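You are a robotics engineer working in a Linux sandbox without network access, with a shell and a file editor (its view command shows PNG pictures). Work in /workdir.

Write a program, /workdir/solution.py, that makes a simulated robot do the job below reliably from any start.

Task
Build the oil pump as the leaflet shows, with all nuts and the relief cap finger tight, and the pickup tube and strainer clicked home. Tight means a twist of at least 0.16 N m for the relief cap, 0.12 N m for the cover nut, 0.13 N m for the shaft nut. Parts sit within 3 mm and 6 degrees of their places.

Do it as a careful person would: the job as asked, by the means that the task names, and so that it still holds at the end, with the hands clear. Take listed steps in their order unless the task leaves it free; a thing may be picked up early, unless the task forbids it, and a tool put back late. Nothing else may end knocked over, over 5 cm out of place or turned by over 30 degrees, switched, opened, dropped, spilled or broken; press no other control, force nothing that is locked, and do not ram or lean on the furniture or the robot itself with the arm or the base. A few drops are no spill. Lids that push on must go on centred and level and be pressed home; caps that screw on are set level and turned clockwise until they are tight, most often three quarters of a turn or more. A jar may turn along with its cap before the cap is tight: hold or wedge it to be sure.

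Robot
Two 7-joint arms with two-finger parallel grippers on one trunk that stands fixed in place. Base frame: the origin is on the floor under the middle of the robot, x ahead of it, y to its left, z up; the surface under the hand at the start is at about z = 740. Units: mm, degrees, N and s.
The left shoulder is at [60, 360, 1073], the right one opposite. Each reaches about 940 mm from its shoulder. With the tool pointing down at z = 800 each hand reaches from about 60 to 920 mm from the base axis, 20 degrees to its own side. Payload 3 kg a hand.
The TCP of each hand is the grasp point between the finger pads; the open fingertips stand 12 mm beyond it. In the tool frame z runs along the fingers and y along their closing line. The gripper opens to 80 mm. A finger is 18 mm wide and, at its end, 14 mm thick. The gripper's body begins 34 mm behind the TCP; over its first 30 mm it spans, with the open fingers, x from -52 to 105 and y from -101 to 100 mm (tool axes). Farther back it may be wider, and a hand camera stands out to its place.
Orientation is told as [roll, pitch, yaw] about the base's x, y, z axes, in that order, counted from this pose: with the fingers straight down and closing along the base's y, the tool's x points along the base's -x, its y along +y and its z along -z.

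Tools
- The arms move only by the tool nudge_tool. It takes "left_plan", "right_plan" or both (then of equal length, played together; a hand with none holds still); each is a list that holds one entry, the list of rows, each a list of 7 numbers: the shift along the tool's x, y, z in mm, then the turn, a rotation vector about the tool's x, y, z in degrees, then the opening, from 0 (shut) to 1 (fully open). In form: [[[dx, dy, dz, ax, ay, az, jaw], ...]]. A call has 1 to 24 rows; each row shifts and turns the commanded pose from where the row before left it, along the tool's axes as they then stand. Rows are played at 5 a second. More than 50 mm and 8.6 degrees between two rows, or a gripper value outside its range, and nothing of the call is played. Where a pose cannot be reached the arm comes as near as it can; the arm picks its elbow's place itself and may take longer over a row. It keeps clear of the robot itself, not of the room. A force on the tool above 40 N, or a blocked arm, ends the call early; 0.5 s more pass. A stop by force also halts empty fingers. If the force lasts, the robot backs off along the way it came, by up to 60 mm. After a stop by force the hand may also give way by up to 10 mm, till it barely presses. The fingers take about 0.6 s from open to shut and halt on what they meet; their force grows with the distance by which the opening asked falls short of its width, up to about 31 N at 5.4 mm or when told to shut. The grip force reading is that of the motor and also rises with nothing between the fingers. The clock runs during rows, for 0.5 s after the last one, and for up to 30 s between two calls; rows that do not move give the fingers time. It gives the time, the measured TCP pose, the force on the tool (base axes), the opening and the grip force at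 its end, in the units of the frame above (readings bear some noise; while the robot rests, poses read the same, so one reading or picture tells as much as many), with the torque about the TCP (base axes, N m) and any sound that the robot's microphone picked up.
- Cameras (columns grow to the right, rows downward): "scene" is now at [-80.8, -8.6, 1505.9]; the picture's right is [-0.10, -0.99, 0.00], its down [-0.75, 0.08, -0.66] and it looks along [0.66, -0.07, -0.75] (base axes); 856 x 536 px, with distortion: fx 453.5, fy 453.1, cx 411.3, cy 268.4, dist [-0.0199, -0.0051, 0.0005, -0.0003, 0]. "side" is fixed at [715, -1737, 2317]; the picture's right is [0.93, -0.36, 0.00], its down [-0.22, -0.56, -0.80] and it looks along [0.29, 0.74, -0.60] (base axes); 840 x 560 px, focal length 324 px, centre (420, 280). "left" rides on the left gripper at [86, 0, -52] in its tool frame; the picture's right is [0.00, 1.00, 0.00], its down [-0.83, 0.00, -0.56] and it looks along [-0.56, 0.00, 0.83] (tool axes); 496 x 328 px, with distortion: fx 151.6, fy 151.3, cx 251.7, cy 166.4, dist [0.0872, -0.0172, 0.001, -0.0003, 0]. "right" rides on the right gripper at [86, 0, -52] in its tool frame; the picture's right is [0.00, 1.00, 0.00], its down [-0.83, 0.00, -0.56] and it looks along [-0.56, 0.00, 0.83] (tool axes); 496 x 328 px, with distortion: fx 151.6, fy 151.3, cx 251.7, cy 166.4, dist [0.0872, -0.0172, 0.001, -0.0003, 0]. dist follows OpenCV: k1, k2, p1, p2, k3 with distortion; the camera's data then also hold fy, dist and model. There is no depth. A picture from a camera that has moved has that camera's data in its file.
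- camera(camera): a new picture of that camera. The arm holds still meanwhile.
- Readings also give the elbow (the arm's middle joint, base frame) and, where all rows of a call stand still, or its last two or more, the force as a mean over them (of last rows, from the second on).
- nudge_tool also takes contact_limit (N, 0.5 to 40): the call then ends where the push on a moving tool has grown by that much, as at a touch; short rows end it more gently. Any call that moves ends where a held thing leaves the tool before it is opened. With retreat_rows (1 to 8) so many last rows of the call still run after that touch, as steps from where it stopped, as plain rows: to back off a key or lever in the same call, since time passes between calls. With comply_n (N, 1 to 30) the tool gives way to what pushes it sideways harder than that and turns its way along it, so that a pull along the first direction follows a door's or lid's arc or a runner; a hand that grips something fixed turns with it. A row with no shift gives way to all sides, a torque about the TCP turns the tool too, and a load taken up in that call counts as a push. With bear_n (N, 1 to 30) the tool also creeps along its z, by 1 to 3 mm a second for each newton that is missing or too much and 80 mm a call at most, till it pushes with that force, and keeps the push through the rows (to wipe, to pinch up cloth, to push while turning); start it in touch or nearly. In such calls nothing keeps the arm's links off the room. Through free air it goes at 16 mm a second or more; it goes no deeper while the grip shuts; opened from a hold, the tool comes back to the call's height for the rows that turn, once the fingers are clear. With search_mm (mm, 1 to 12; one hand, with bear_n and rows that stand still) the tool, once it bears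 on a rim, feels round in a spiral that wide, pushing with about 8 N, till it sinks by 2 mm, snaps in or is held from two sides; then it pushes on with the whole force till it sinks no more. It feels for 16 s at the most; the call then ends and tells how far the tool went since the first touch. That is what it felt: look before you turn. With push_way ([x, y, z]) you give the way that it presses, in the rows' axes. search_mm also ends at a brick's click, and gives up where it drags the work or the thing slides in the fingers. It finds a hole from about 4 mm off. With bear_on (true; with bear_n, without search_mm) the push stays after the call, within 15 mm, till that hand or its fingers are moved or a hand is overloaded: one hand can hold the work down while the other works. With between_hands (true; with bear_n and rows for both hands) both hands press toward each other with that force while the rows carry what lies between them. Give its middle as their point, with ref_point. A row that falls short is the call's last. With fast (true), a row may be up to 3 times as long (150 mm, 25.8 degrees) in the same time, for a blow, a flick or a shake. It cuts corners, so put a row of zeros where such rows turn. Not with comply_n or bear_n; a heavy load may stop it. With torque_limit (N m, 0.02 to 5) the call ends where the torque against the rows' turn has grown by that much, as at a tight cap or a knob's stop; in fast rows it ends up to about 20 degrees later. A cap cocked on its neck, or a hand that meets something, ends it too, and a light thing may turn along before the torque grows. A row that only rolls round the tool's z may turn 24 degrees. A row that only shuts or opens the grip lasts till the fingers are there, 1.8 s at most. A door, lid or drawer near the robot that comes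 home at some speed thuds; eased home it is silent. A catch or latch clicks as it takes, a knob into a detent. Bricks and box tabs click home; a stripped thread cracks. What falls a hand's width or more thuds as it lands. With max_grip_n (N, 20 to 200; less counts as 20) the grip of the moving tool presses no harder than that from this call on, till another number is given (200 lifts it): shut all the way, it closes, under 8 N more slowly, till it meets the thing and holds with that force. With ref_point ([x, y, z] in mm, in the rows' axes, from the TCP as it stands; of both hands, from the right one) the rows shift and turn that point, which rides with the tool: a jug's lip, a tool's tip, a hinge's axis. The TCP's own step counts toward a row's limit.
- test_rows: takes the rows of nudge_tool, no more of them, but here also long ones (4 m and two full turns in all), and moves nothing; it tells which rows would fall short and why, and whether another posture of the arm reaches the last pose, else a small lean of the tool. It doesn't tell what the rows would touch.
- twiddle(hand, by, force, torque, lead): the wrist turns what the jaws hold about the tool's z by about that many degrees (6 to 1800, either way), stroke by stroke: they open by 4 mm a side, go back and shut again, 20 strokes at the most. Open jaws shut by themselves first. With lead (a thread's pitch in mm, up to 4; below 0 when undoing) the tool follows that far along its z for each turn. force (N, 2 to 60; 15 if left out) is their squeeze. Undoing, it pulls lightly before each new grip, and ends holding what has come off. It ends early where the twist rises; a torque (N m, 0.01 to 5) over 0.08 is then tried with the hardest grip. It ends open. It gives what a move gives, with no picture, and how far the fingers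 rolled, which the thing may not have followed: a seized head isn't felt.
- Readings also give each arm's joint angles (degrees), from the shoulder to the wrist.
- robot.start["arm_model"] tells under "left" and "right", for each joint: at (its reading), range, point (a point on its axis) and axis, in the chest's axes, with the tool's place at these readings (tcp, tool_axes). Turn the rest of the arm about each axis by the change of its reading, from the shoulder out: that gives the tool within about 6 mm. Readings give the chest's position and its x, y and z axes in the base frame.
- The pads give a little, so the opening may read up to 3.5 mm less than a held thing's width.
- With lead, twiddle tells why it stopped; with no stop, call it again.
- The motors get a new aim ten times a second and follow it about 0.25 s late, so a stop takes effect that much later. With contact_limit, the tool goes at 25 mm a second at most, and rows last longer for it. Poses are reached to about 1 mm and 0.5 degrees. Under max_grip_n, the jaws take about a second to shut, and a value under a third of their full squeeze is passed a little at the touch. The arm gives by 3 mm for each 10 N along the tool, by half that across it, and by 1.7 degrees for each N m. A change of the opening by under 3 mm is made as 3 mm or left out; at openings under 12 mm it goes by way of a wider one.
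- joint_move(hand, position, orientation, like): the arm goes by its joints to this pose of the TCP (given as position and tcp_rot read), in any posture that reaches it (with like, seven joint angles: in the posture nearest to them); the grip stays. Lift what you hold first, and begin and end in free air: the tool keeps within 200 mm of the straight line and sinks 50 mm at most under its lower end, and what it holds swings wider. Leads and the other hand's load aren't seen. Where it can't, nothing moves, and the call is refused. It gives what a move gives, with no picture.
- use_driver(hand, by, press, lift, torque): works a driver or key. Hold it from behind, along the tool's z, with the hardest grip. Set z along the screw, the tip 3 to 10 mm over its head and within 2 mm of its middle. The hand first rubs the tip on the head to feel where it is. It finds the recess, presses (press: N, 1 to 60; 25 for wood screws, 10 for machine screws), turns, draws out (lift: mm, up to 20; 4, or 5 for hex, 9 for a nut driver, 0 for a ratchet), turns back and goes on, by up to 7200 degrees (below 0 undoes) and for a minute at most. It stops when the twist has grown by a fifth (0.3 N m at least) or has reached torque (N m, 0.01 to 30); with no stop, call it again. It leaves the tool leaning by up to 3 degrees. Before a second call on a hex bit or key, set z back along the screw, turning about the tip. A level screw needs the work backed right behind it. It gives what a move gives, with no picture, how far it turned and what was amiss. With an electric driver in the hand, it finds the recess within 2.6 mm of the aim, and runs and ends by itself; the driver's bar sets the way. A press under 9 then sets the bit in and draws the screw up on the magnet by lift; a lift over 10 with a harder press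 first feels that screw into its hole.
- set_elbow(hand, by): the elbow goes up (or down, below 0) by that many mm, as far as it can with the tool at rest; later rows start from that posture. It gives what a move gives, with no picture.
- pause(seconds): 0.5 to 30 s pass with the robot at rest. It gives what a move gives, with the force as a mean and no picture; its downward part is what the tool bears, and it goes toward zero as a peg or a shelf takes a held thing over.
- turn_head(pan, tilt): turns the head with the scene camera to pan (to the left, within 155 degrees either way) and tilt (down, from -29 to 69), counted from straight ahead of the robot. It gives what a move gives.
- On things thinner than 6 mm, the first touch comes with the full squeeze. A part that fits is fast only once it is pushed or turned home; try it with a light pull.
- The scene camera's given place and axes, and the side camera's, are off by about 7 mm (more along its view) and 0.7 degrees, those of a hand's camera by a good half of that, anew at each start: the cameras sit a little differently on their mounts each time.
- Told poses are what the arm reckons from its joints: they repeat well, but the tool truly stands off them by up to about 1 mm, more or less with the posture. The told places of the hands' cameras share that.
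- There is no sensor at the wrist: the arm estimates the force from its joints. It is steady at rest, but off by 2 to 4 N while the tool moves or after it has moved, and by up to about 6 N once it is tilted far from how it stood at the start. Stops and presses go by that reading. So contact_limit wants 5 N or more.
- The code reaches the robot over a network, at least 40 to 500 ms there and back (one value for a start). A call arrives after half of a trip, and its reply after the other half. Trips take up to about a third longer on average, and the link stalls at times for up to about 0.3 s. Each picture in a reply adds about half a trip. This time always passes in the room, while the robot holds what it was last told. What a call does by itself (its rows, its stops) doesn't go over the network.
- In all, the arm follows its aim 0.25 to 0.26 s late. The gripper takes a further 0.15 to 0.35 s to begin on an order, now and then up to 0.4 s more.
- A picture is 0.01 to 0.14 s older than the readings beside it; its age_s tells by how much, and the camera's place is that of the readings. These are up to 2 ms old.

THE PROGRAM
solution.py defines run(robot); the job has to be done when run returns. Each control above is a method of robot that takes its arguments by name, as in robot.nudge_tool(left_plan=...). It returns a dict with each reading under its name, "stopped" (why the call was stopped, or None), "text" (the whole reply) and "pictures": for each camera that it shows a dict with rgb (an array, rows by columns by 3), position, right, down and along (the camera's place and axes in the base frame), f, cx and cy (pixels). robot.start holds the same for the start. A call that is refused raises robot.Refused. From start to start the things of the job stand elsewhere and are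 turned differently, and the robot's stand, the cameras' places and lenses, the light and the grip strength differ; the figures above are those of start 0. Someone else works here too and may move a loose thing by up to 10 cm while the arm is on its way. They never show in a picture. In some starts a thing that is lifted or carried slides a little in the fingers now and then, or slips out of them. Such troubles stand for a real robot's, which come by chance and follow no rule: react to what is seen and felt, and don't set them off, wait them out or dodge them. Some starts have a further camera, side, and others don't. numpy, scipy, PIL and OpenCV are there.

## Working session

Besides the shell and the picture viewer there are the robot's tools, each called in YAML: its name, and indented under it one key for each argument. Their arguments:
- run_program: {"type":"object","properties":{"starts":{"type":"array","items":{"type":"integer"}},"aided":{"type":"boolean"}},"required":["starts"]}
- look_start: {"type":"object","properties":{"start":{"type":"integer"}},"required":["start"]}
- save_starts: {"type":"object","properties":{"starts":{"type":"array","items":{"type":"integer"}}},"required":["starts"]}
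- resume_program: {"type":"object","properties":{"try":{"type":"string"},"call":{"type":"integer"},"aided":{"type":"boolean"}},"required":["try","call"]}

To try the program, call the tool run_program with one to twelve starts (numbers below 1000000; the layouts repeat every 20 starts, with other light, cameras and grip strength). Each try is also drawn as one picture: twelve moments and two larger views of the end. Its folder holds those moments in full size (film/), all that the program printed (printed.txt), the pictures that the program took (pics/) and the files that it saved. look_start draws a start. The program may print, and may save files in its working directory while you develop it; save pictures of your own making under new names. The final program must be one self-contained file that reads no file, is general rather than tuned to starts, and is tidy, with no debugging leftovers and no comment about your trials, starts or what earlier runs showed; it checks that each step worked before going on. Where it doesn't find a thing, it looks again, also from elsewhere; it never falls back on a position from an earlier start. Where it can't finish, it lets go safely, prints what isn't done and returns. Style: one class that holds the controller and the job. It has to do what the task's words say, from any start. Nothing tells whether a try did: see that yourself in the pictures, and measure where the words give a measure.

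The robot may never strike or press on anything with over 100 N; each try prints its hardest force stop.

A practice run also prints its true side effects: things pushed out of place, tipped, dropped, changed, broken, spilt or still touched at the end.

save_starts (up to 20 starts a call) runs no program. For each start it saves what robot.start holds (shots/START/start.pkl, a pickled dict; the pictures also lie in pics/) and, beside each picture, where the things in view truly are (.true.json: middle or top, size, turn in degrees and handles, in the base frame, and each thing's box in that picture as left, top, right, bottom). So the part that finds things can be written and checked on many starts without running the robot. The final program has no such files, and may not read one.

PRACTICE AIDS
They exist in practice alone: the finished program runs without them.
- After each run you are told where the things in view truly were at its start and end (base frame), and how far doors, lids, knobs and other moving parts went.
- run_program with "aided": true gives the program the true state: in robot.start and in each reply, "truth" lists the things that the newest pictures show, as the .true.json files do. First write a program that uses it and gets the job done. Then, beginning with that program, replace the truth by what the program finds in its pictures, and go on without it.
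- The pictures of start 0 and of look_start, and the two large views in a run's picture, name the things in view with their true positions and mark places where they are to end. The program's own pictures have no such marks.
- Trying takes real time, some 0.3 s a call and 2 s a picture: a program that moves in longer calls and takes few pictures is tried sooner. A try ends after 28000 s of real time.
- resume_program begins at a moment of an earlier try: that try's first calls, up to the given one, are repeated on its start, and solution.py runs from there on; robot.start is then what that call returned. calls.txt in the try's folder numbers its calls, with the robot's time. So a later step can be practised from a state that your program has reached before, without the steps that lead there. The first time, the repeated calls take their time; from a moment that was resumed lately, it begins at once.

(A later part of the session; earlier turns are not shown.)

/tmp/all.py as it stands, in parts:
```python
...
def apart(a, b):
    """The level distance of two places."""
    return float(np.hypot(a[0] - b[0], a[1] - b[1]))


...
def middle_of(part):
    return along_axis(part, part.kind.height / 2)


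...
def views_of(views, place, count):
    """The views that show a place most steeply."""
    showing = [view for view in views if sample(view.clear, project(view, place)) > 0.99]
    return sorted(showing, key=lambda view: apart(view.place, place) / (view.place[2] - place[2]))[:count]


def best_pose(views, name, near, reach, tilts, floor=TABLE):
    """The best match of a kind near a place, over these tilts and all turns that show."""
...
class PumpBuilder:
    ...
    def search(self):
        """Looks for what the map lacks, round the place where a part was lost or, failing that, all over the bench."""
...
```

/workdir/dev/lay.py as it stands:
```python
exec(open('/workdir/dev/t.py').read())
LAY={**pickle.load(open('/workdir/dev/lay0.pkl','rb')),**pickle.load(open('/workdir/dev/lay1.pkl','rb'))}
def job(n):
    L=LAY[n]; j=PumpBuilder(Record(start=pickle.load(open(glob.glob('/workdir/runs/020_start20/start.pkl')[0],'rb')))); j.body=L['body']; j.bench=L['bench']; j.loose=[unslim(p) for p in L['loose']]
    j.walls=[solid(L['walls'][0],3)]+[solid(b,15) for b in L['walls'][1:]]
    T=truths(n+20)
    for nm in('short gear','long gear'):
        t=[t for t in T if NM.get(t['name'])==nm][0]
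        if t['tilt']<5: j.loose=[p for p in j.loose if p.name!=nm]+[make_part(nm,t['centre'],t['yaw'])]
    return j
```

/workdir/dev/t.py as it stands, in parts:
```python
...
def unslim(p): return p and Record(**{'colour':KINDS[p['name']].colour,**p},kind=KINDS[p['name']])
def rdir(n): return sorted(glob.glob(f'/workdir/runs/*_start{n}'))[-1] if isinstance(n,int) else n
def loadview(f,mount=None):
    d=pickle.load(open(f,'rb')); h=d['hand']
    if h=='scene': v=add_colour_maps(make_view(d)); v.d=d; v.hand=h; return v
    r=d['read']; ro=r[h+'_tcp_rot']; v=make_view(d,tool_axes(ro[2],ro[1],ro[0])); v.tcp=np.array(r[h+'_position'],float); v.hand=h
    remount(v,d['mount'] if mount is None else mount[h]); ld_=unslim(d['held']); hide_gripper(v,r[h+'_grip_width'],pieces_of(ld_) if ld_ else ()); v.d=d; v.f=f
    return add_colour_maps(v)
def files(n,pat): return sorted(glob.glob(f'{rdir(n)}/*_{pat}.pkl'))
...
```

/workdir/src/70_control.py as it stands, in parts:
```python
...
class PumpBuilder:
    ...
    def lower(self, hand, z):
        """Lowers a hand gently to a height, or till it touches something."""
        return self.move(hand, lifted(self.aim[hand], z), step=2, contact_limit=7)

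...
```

```bash
cd /workdir; cat dev/s6.py; cat dev/t.py
```

```text
# twist sequences in tighten: turn so far / width / loaded-slack (* = measured by opening)
import re,sys,glob,numpy as np
for r in sorted(glob.glob(f'/workdir/runs/{sys.argv[1]}_start*')):
    txt=open(r+'/log.txt').read()
    for blk in txt.split('> FIT ')[1:]:
        if '> tighten' not in blk: continue
        name=blk.split('\n')[0]; b=blk.split('> tighten')[1].split('> tight\n')[0]; rows=[]; hand=None
        for l in b.split('\n'):
            m=re.match(r'#(\d+) t\S+ (nudge|pause)(\d+) (\w) \[(.*?)\] \[(.*?)\] F\[(.*?)\] M(\S+) w(\S+)',l)
            if m:
                hand=hand or m[4]
                if m[4]==hand: rows.append((m[2],float(m[8]),float(m[9]),eval(m[6])[2]))
        op=max(x[2] for x in rows)-2.5; o=[]; slack=None
        for i,x in enumerate(rows):
            if x[2]>op: slack=x[1]
            elif x[0]=='pause' and i+1<len(rows): o[-1]+=f'*{x[1]-rows[i+1][1]:.2f}'
            elif x[0]=='nudge': o.append(f'{x[2]:.1f}/{x[1]-slack:.2f}'.replace('0.','.',0))
        print(r[-2:],name,len(o),' '.join(o[-7:]).replace('/0.','/.').replace('*0.','*.'))
import glob,pickle,sys,time
_s=''.join(open(f).read() for f in sorted(glob.glob('/workdir/src/[1-8]*.py'))); open('/tmp/all.py','w').write(_s); exec(compile(_s,'/tmp/all.py','exec'))
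np.set_printoptions(precision=2,suppress=True,linewidth=200)
def ld(n,name): return pickle.load(open(glob.glob(f'/workdir/runs/02[01]_start{n}/{name}.pkl')[0],'rb'))
def V(d): return add_colour_maps(make_view(d,d['tcp'][1] if d.get('tcp') else None))
def tbody(T):
    t=[t for t in T if t['name']=='oil pump body'][0]; return np.r_[np.array(t['centre'][:2])-23.4*heading(t['yaw'])[:2],t['yaw']]
def mont(ims,cols,out='/workdir/v/a.png'):
    ims=[np.clip(i*255 if i.ndim==2 else i,0,255).astype(np.uint8) for i in ims]; ims=[i[...,None].repeat(3,2) if i.ndim==2 else i for i in ims]
    while len(ims)%cols: ims.append(ims[0]*0)
    cv2.imwrite(out,np.vstack([np.hstack(ims[j:j+cols]) for j in range(0,len(ims),cols)])[...,::-1])
def gam(rgb,g=.7): return 255*(np.clip(rgb,0,255)/255)**g
CAL=pickle.load(open('/workdir/dev/cal.pkl','rb'))
def survey(n,ks=range(9)):
    vs=[]
    for h in 'lr':
        for k in ks:
            d=ld(n,f's{h}{k}'); v=V(d); v.tcp=d['tcp'][0]; remount(v,CAL[n,h][0]); hide_gripper(v,80); vs.append(v)
    return vs
def truths(n):
    T={}
    for nm in ['sc0']+[f's{h}{k}' for h in 'lr' for k in range(9)]:
        for t in ld(n,nm)['truth']: T[t['name'],round(t['centre'][0]/8),round(t['centre'][1]/8)]=t
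    o=[]
    for t in T.values():
        if not any(u['name']==t['name'] and apart(u['centre'],t['centre'])<5 for u in o): o.append(t)
    return o
def top(im): return im[::-1,::-1]
NM={'long-shaft gear':'long gear','short-shaft gear':'short gear','relief plunger':'plunger','relief spring':'spring','flanged bush':'bush','pump cover':'cover'}
def show(v,p,half=30,k=4,pieces=None,mp=None,dots=None):
    u=project(v,middle_of(p) if hasattr(p,'kind') else p); M=np.array([[k,0,half*k-k*u[0]],[0,k,half*k-k*u[1]]]); sz=(int(2*half*k),)*2
    im=gam(cv2.warpAffine(v.rgb if mp is None else mp[...,None].repeat(3,2)*255,M,sz,flags=cv2.INTER_CUBIC)).astype(np.uint8).copy()
    if hasattr(p,'kind'):
        for pc in pieces_of(p,pieces):
            q=project(v,pc)*k+M[:,2]; cv2.polylines(im,[cv2.convexHull((q*16).astype(np.int32))],True,(255,0,0),1,cv2.LINE_AA,4)
    if dots is not None:
        for q in project(v,dots)*k+M[:,2]:
            if np.abs(q).max()<5000: cv2.circle(im,(int(q[0]*16),int(q[1]*16)),16,(255,255,0),-1,cv2.LINE_AA,4)
    return top(im)
import os
def unslim(p): return p and Record(**{'colour':KINDS[p['name']].colour,**p},kind=KINDS[p['name']])
def rdir(n): return sorted(glob.glob(f'/workdir/runs/*_start{n}'))[-1] if isinstance(n,int) else n
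def loadview(f,mount=None):
    d=pickle.load(open(f,'rb')); h=d['hand']
    if h=='scene': v=add_colour_maps(make_view(d)); v.d=d; v.hand=h; return v
    r=d['read']; ro=r[h+'_tcp_rot']; v=make_view(d,tool_axes(ro[2],ro[1],ro[0])); v.tcp=np.array(r[h+'_position'],float); v.hand=h
    remount(v,d['mount'] if mount is None else mount[h]); ld_=unslim(d['held']); hide_gripper(v,r[h+'_grip_width'],pieces_of(ld_) if ld_ else ()); v.d=d; v.f=f
    return add_colour_maps(v)
def files(n,pat): return sorted(glob.glob(f'{rdir(n)}/*_{pat}.pkl'))
NM.update({'pickup tube':'tube','pickup strainer':'strainer'})
RUNS=sorted(glob.glob('/workdir/runs/02[23]_start*'))
def closeups(names=None,runs=None):
    for r in runs or RUNS:
        for f in files(r,'nadir*'):
            k=int(os.path.basename(f).split('nadir')[1].split('_')[0]); nm=f.split('_')[-1][:-4].replace('-',' ')
            if names and nm not in names or not files(r,f'hover{k}_*'): continue
            v=loadview(f); u=loadview(files(r,f'hover{k}_*')[0]); p=unslim(v.d['loose'][k])
            T=[t for t in v.d['truth']+u.d['truth'] if p.name in NM.get(t['name'],t['name']) and apart(t['centre'],middle_of(p))<12]
            yield r[-2:],p,v,u,(T[0] if T else None)
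```

```bash
cd /workdir; cat dev/y4.py; cat runs/027_start107/printed.txt | head -30; ls runs/027_start107/*search* | head -12; cat dev/r3.py; cat dev/sub.py
```

```text
exec(open('/workdir/dev/t.py').read())
def svy(r):
    fs=files(r,'survey'); later=[f for f in sorted(glob.glob(r+'/[0-9]*.pkl')) if f>fs[-1]]
    ds=[pickle.load(open(f,'rb')) for f in fs+later[:40]]; mount={}
    for d in ds: mount[d['hand']]=d['mount']
    vs=[loadview(f,mount) for f in fs]; vs=[v for v in vs if v.hand!='scene']
    vs=[v for v in vs if abs(v.place[2]-980)<25 and v.d['loose']==[]]; body=ds[len(fs)]['body']
    return vs,body,ds
if __name__=='__main__' and len(sys.argv)>1:
  ims=[]
  for n in sys.argv[1:]:
    r=rdir(int(n)); vs,body,ds=svy(r); bench,walls=map_bench(vs); print(n,len(vs))
    for s in spots(vs,'warm',bench):
        if s.radius>20: p=best_pose(s.views,'rack',s.place,35,[0]); print(s.place,s.radius,p.foot,p.yaw,p.score)
    g=survey_grid(TABLE+6); im=np.dstack([agreed(vs,[v.maps['warm'] for v in vs],g,55,0),agreed(vs,[v.maps['grey'] for v in vs],g,55,0),bench*.4]); ims.append(top(im*255))
  mont(ims,2)
  #73 search [544, 137, 759]
   found [('tube', [546, 137, 759], 77.1, 0.28)]
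survey t190 n19 [('tube', 77.1, 0.28)]
  #254 hover doubt bush
bush: it slipped out of the fingers
  #261 recover left
  #262 search [482, 12, 890]
   found [('bush', [511, 36, 752], 0, 0.6)]
  #276 hover doubt bush
bush: the fingers did not close on it
  #283 recover left
  #284 search [515, 38, 752]
   found [('bush', [514, 35, 752], 0, 0.54)]
  #297 hover doubt bush
  #301 hover doubt bush
bush: the fingers did not close on it
  #304 recover left
  #305 search [516, 32, 752]
   found [('bush', [517, 32, 752], 0, 0.54)]
bush: the fingers did not close on it
  #321 recover left
  #322 search [520, 32, 752]
   found [('bush', [518, 31, 752], 0, 0.55)]
bush: the fingers did not close on it
  #338 recover left
  #339 search [521, 31, 752]
   found [('bush', [520, 30, 752], 0, 0.55)]
bush: the fingers did not close on it
  #356 recover left
  #357 search [523, 30, 752]
runs/027_start107/0077_search.pkl
runs/027_start107/0080_search.pkl
runs/027_start107/0082_search.pkl
runs/027_start107/0084_search.pkl
runs/027_start107/0264_search.pkl
runs/027_start107/0266_search.pkl
runs/027_start107/0268_search.pkl
runs/027_start107/0270_search.pkl
runs/027_start107/0286_search.pkl
runs/027_start107/0288_search.pkl
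runs/027_start107/0290_search.pkl
runs/027_start107/0292_search.pkl
exec(open('/workdir/dev/lay.py').read())
I=lambda a:np.rint(a).astype(int).tolist()
for n in range(int(sys.argv[1]),20,2):
    j=job(n); o=[]; t0=time.time(); j.search=lambda n:None
    for s in SEATS:
        try:
          for k in range(4):
            part,pl=j.choose(s); j.forget(part)
            if not pl.direct or pl.cost>9 or np.abs(pl.pick[4:]).max()>0: o.append(f'{"" if pl.direct else "RELAY "}{s.name} {pl.hand[0]} c{pl.cost:.1f} {I(pl.pick)}->{I(pl.put[3:] if pl.direct else pl.put)}')
            if pl.direct: break
            j.loose.append(make_part(s.name,middle_of(pl.goal),pl.goal.yaw if pl.goal.period==360 else part.yaw+pl.put[3]-pl.pick[3],pl.goal.tilt))
          if s.name=='shaft nut':
            w=j.plan_bracing(); o.append(f'brace {w.holder[0]} {I(w.brace[3])} {I(w.start[3])} c{w.cost:.1f}')
        except Mishap as m: o.append(f'{s.name.upper()} {m}')
        j.fitted.append(s)
    print(n,round(time.time()-t0),' | '.join(o),flush=True)
def sub(p,*pairs):
    p='/workdir/src/'+p; s=open(p).read()
    for a,b in zip(pairs[::2],pairs[1::2]):
        assert s.count(a)==1,(p,a,s.count(a)); s=s.replace(a,b)
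    open(p,'w').write(s)
def cut(p,a,b,new):
    p='/workdir/src/'+p; s=open(p).read(); i=s.index(a); k=s.index(b,i+1) if b else len(s)
    open(p,'w').write(s[:i]+new+s[k:])
```

```bash
cd /workdir; grep -n "FIT strainer" runs/027_start108/log.txt; awk '/FIT strainer/{f=1} f' runs/027_start108/log.txt | sed -E "s/ j\[[^]]*\]//; s/nudge/n/; s/contact_limit/cl/; s/, /,/g; s/stopped in row ([0-9]+) \((left|right) hand\)/row\1/" | cut -c1-330 | head -50
```

```text
908:> FIT strainer 17
945:> FIT strainer 17
> FIT strainer 17
#738 t1684.7 n2 r [435.1,-50.1,927.7] [0.3,0.0,76.4] F[0.3,1.4,-0.9] M-0.03 w43.7 g0   
#739 camera right body
> body [425.0,-89.9,-3.3] [-2.3,-0.5,-0.7]
#740 t1688.1 n10 r [527.3,-413.6,790.1] [0.2,0.0,80.0] F[-1.5,1.8,0.6] M-0.13 w77.5 g0   
#741 camera right nadir_strainer
> inspect strainer 0.58 [0.5,-1.1,0.0] 
> plan right direct 3.8 [518,-479,754,80,0,0] [442,-58,877,77,0,0] 0
#742 t1690.1 n2 r [517.3,-477.8,781.1] [0.2,-0.1,80.0] F[-0.8,2.8,-0.6] M0.05 w77.5 g0   
#743 camera right hover_strainer
#744 t1692.2 n6 r [517.1,-478.5,754.0] [0.2,0.0,80.0] F[-0.6,2.8,0.8] M-0.03 w77.5 g0 {'cl': 8}  
#745 t1694.0 n1 r [517.9,-478.6,753.6] [0.3,0.0,79.9] F[0.9,2.3,-0.2] M-0.01 w57.0 g36   
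#746 t1698.0 n16 r [441.4,-56.9,898.3] [0.1,-0.1,76.8] F[-0.6,2.1,0.0] M0.01 w56.6 g35   
#747 camera right held_strainer
#748 t1699.7 n2 r [441.6,-58.2,892.1] [0.1,-0.2,76.9] F[-1.7,1.6,-0.6] M-0.02 w56.6 g35 {'cl': 7} row2: touch ["stopped in row 2 (right hand): the force on the tool changed by as much as was asked; the commanded pose now lies on the row's line,as far along as the tool got"]
#749 t1701.5 n9 r [442.1,-58.0,886.5] [0.2,-0.2,76.8] F[0.4,1.2,-0.3] M0.04 w56.6 g35 {'cl': 7} row6: touch ["stopped in row 6 (right hand): the force on the tool changed by as much as was asked; the commanded pose now lies on the row's line,as far along as the tool got"]
> feel
#750 t1706.7 n3 r [441.1,-58.3,886.3] [-0.1,-0.4,75.6] F[-0.2,1.7,1.0] M-0.07 w56.6 g35 {'bear_n': 10,'search_mm': 3.5,'push_way': [0.003490651415223732,-0.0034906301489807763,0.9999878153526974]} row3: it sank and bears again,or is held from two sides ['the right tool went since the first touch: [-0.7,-0.3,0.2]','stopped in row
#751 t1708.1 n7 r [441.1,-58.2,886.3] [-0.1,-0.4,75.7] F[-1.9,2.5,1.4] M-0.02 w56.6 g35 {'cl': 7} row3: touch ["stopped in row 3 (right hand): the force on the tool changed by as much as was asked; the commanded pose now lies on the row's line,as far along as the tool got"]
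> feel
#752 t1713.5 n3 r [441.7,-57.5,885.8] [0.1,0.2,75.1] F[-1.0,0.5,2.4] M0.03 w56.6 g34 {'bear_n': 10,'search_mm': 3.5,'push_way': [0.0069812602979615525,0.0017452858334771773,0.999974107655799]} row3: it sank and bears again,or is held from two sides ['the right tool went since the first touch: [0.2,0.4,-0.4]','stopped in row 3 (r
#753 t1714.8 n6 r [441.7,-57.5,885.8] [0.1,0.2,75.0] F[-0.7,1.1,0.9] M0.05 w56.6 g35 {'cl': 7} row3: touch ["stopped in row 3 (right hand): the force on the tool changed by as much as was asked; the commanded pose now lies on the row's line,as far along as the tool got"]
> feel
#754 t1719.6 n3 r [441.3,-57.4,885.9] [-0.5,-0.3,73.8] F[0.4,2.9,0.7] M0.08 w56.6 g35 {'bear_n': 10,'search_mm': 3.5,'push_way': [-0.0034906514152237317,-0.0017453177327606355,0.9999923845803571]} row3: it sank and bears again,or is held from two sides ['the right tool went since the first touch: [-0.6,0.1,0.3]','stopped in row 
#755 t1720.8 n6 r [441.3,-57.5,885.9] [-0.4,-0.3,73.7] F[-1.6,2.4,1.5] M-0.03 w56.6 g34 {'cl': 7} row2: touch ["stopped in row 2 (right hand): the force on the tool changed by as much as was asked; the commanded pose now lies on the row's line,as far along as the tool got"]
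> feel
#756 t1726.9 n3 r [442.2,-57.8,885.6] [0.1,-0.2,73.4] F[-1.0,0.8,2.0] M0.02 w56.6 g34 {'bear_n': 10,'search_mm': 3.5,'push_way': [0.00523596383141958,0.006981164600572739,0.9999619232868697]} row3: it sank and bears again,or is held from two sides ['the right tool went since the first touch: [0.8,-0.4,0.0]','stopped in row 3 (ri
#757 t1728.3 n6 r [442.1,-57.7,885.6] [0.1,-0.2,73.4] F[-0.3,1.9,1.5] M0.04 w56.6 g34 {'cl': 7} row3: touch ["stopped in row 3 (right hand): the force on the tool changed by as much as was asked; the commanded pose now lies on the row's line,as far along as the tool got"]
> feel
#758 t1733.6 n3 r [441.4,-57.6,885.5] [-0.2,-0.7,72.5] F[-1.9,2.8,0.2] M0.02 w56.6 g34 {'bear_n': 10,'search_mm': 3.5,'push_way': [0.003490651415223732,-0.0017453177327606357,0.9999923845803572]} row3: it sank and bears again,or is held from two sides ['the right tool went since the first touch: [-0.7,0.0,0.1]','stopped in row 3
#759 t1734.9 n6 r [441.5,-57.6,885.5] [-0.3,-0.7,72.5] F[-1.6,2.9,1.3] M-0.02 w56.6 g35 {'cl': 7} row3: touch ["stopped in row 3 (right hand): the force on the tool changed by as much as was asked; the commanded pose now lies on the row's line,as far along as the tool got"]
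> feel
#760 t1740.5 n3 r [441.4,-58.6,885.1] [-0.3,-1.5,72.0] F[1.7,2.0,1.2] M0.05 w56.6 g34 {'bear_n': 10,'search_mm': 3.5,'push_way': [0.012217000835247169,0.0052355730696609796,0.999911662930893]} row3: it sank and bears again,or is held from two sides ['the right tool went since the first touch: [-0.2,-1.1,-0.3]','stopped in row 3 
#761 t1742.0 n4 r [441.1,-58.5,915.2] [-0.2,-1.5,72.0] F[-2.1,2.2,-0.1] M-0.17 w56.6 g34   
#762 t1744.6 n8 r [510.0,70.2,767.8] [-0.4,0.2,109.8] F[-1.8,2.0,0.4] M0.05 w56.6 g34   
#763 t1746.8 n10 r [510.5,69.4,759.5] [-0.2,0.1,109.8] F[-0.5,2.3,-0.2] M0.04 w56.6 g34 {'cl': 7} row8: touch ["stopped in row 8 (right hand): the force on the tool changed by as much as was asked; the commanded pose now lies on the row's line,as far along as the tool got"]
#764 t1747.9 n1 r [510.5,69.4,759.4] [-0.2,0.1,109.8] F[-0.6,2.2,0.0] M0.04 w73.3 g0   
> FIT strainer 17
#765 t1755.0 n20 r [340.7,-559.9,999.6] [0.1,0.2,-0.2] F[-2.5,1.0,-0.4] M0.04 w73.3 g0   
#766 t1756.5 joint0 r [340.7,-559.8,1000.2] [0.1,0.2,-0.2] F[-1.3,1.8,0.1] M-0.07 w73.3 g0 {'position': [340.0,-560.0,1000.0],'orientation': [0,0,0],'like': [-14.7,-33.7,-22.1,160.4,-15.0,52.1,-24.1]}  
#767 t1762.2 n20 l [430.7,-128.9,931.7] [0.3,-0.6,-83.0] F[-0.1,-0.2,-1.9] M0.0 w0.0 g26   
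#768 t1763.4 set_e0 l [430.6,-129.2,931.5] [0.2,-0.5,-83.4] F[2.0,0.2,-2.3] M-0.08 w0.0 g26 {'by': 100}  ['left hand out of reach,approached as far as the arm can: row 1']
#769 camera left body
#770 t1766.2 n8 l [462.0,-105.7,928.2] [-0.2,-0.5,-23.3] F[0.3,-1.3,-2.2] M-0.02 w0.0 g26   
#771 camera left body
> body [425.1,-89.8,-3.4] [-2.4,-0.6,-0.6]
#772 t1769.5 n6 l [562.2,30.8,789.1] [-0.1,-0.3,-34.8] F[1.9,0.1,-1.2] M0.01 w78.3 g0   
#773 camera left nadir_strainer
> inspect strainer 0.89 [0.8,0.0,0.0] 
> plan left direct 3.8 [511,70,754,-80,0,0] [442,-58,877,-83,0,0] 0
```

```bash
cd /workdir; cat > dev/z1.py <<'EOF'
exec(open('/workdir/dev/y4.py').read().split("if __name__")[0])
for n,a,b in ((107,262,271),(107,284,293),(114,0,0),(100,235,245)):
    r=rdir(n); fs=files(r,'search')
    fs=[f for f in fs if a<=int(os.path.basename(f)[:4])<=b] if b else fs[:4]
    vs=[loadview(f) for f in fs]
    T=[t for v in vs for t in v.d['truth'] if 'bush' in t['name']]
    seen=[]
    for t in T:
        if any(apart(t['centre'],s)<5 for s in seen): continue
        seen.append(t['centre']); c=np.array(t['centre'],float); vv=views_of(vs,c,4)
        if not vv: continue
        print(n,c,t['tilt'],[(tl,round(best_pose(vv,'bush',c,12,[tl]).score,2)) for tl in (0,80,180)])
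    for f in files(r,'nadir_bush')[:4]:
        v=loadview(f); 
        for p in [unslim(p) for p in v.d['loose'] if p['name']=='bush']:
            if apart(v.place,p.foot)<40: print('  nadir',os.path.basename(f),[(tl,round(best_pose([v],'bush',middle_of(p),12,[tl]).score,2)) for tl in (0,80,180)])
EOF
python dev/z1.py
```

```text
107 [492. -70. 799.] 0 [(0, 0.1), (80, 0.15), (180, 0.07)]
107 [512.  37. 752.] 180 [(0, 0.6), (80, 0.59), (180, 0.81)]
  nadir 0236_nadir_bush.pkl [(0, 0.9), (80, 0.53), (180, 0.56)]
  nadir 0252_nadir_bush.pkl [(0, 0.91), (80, 0.52), (180, 0.56)]
  nadir 0256_nadir_bush.pkl [(0, 0.93), (80, 0.52), (180, 0.56)]
  nadir 0274_nadir_bush.pkl [(0, 0.59), (80, 0.46), (180, 0.89)]
107 [492. -70. 799.] 0 [(0, 0.12), (80, 0.19), (180, 0.11)]
107 [514.  36. 752.] 180 [(0, 0.55), (80, 0.58), (180, 0.81)]
  nadir 0236_nadir_bush.pkl [(0, 0.9), (80, 0.53), (180, 0.56)]
  nadir 0252_nadir_bush.pkl [(0, 0.91), (80, 0.52), (180, 0.56)]
  nadir 0256_nadir_bush.pkl [(0, 0.93), (80, 0.52), (180, 0.56)]
  nadir 0274_nadir_bush.pkl [(0, 0.59), (80, 0.46), (180, 0.89)]
  nadir 0287_nadir_bush.pkl [(0, 0.92), (80, 0.51), (180, 0.51)]
  nadir 0303_nadir_bush.pkl [(0, 0.93), (80, 0.52), (180, 0.49)]
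  nadir 0307_nadir_bush.pkl [(0, 0.0), (80, 0.0), (180, 0.0)]
  nadir 0318_nadir_bush.pkl [(0, 0.91), (80, 0.54), (180, 0.53)]
100 [603. -18. 799.] 0 [(0, 0.04), (80, 0.1), (180, 0.04)]
100 [496.  14. 752.] 0 [(0, 0.84), (80, 0.54), (180, 0.48)]
  nadir 0212_nadir_bush.pkl [(0, 0.97), (80, 0.54), (180, 0.57)]
  nadir 0229_nadir_bush.pkl [(0, 0.91), (80, 0.54), (180, 0.62)]
  nadir 0245_nadir_bush.pkl [(0, 0.91), (80, 0.54), (180, 0.62)]
```

```bash
cd /workdir; cat > dev/z2.py <<'EOF'
import re,glob,numpy as np
for r in sorted(glob.glob('/workdir/runs/02[4-9]_start*')+glob.glob('/workdir/runs/0[3-9]*_start*')):
    try: P=open(r+'/printed.txt').read().split('\n'); L=open(r+'/log.txt').read().split('\n')
    except: continue
    for i,l in enumerate(P):
        if 'slipped out' in l:
            m=re.search(r'#(\d+)',P[i+1]); 
            if not m: print(r[-12:],l); continue
            n=int(m[1]); k=[j for j,x in enumerate(L) if x.startswith(f'#{n} ')][0]
            body=[x for x in L[:k] if x.startswith('> body')]; b=np.array(eval(body[-1].split('] ')[0][7:]+']')) if body else None
            g=[j for j in range(k) if re.search(r'nudge1 ',L[j])][-1]
            P0=eval(re.search(r'\[.*?\]',L[g])[0]); P1=eval(re.search(r'\[.*?\]',L[k])[0])
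            t=lambda x:float(re.search(r' t(\S+)',x)[1])
            f=[x for x in P[i+1:i+6] if 'found' in x]
            print(r[-12:],l.split(':')[0],'calls',n-int(L[g].split()[0][1:]),'dt',round(t(L[k])-t(L[g]),1),'pick',np.rint(P0[:2]),'noticed',np.rint(P1),'body',np.rint(b[:2]),f[0].strip()[6:] if f else '')
EOF
python dev/z2.py
```

```text
/024_start60 strainer calls 8 dt 22.8 pick [ 511. -169.] noticed [ 510. -170.  770.] body [622. -22.] er: the pump's body was not found
/024_start64 short gear calls 1 dt 1.7 pick [461. 152.] noticed [483. 129. 925.] body [ 618. -143.] 
/024_start64 short gear calls 1 dt 2.3 pick [459. 157.] noticed [535.  70. 924.] body [ 618. -143.] 
/024_start64 long gear calls 1 dt 1.7 pick [517.  62.] noticed [524.  51. 910.] body [ 619. -143.] 
/024_start64 bush calls 1 dt 1.5 pick [532. 128.] noticed [534. 123. 868.] body [ 618. -142.] 
/025_start61 cover calls 20 dt 130.1 pick [ 632. -422.] noticed [ 733. -232.  917.] body [ 576. -132.] [('cover', [693, -300, 752], 0, 0.77)]
/025_start71 plunger calls 1 dt 2.3 pick [504. 228.] noticed [620.  88. 855.] body [679. -91.] [('tube', [692, 64, 759], 77.1, 0.44)]
027_start100 bush calls 1 dt 1.6 pick [494.  14.] noticed [494.  15. 883.] body [620. -19.] [('bush', [496, 13, 752], 0, 0.85)]
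027_start100 drive gear calls 1 dt 1.9 pick [ 703. -210.] noticed [ 684. -180.  850.] body [620. -20.] [('drive gear', [702, -211, 750], 0, 0.76)]
027_start107 bush calls 1 dt 1.7 pick [484.  24.] noticed [482.  12. 890.] body [492. -88.] [('bush', [511, 36, 752], 0, 0.6)]
027_start114 bush calls 1 dt 3.7 pick [838. 128.] noticed [579.   2. 891.] body [519. -37.] [('bush', [659, -53, 752], 80, 0.84)]
027_start114 bush calls 1 dt 3.2 pick [666. -37.] noticed [654. -31. 798.] body [519. -37.] [('bush', [674, -34, 752], 0, 0.59)]
```

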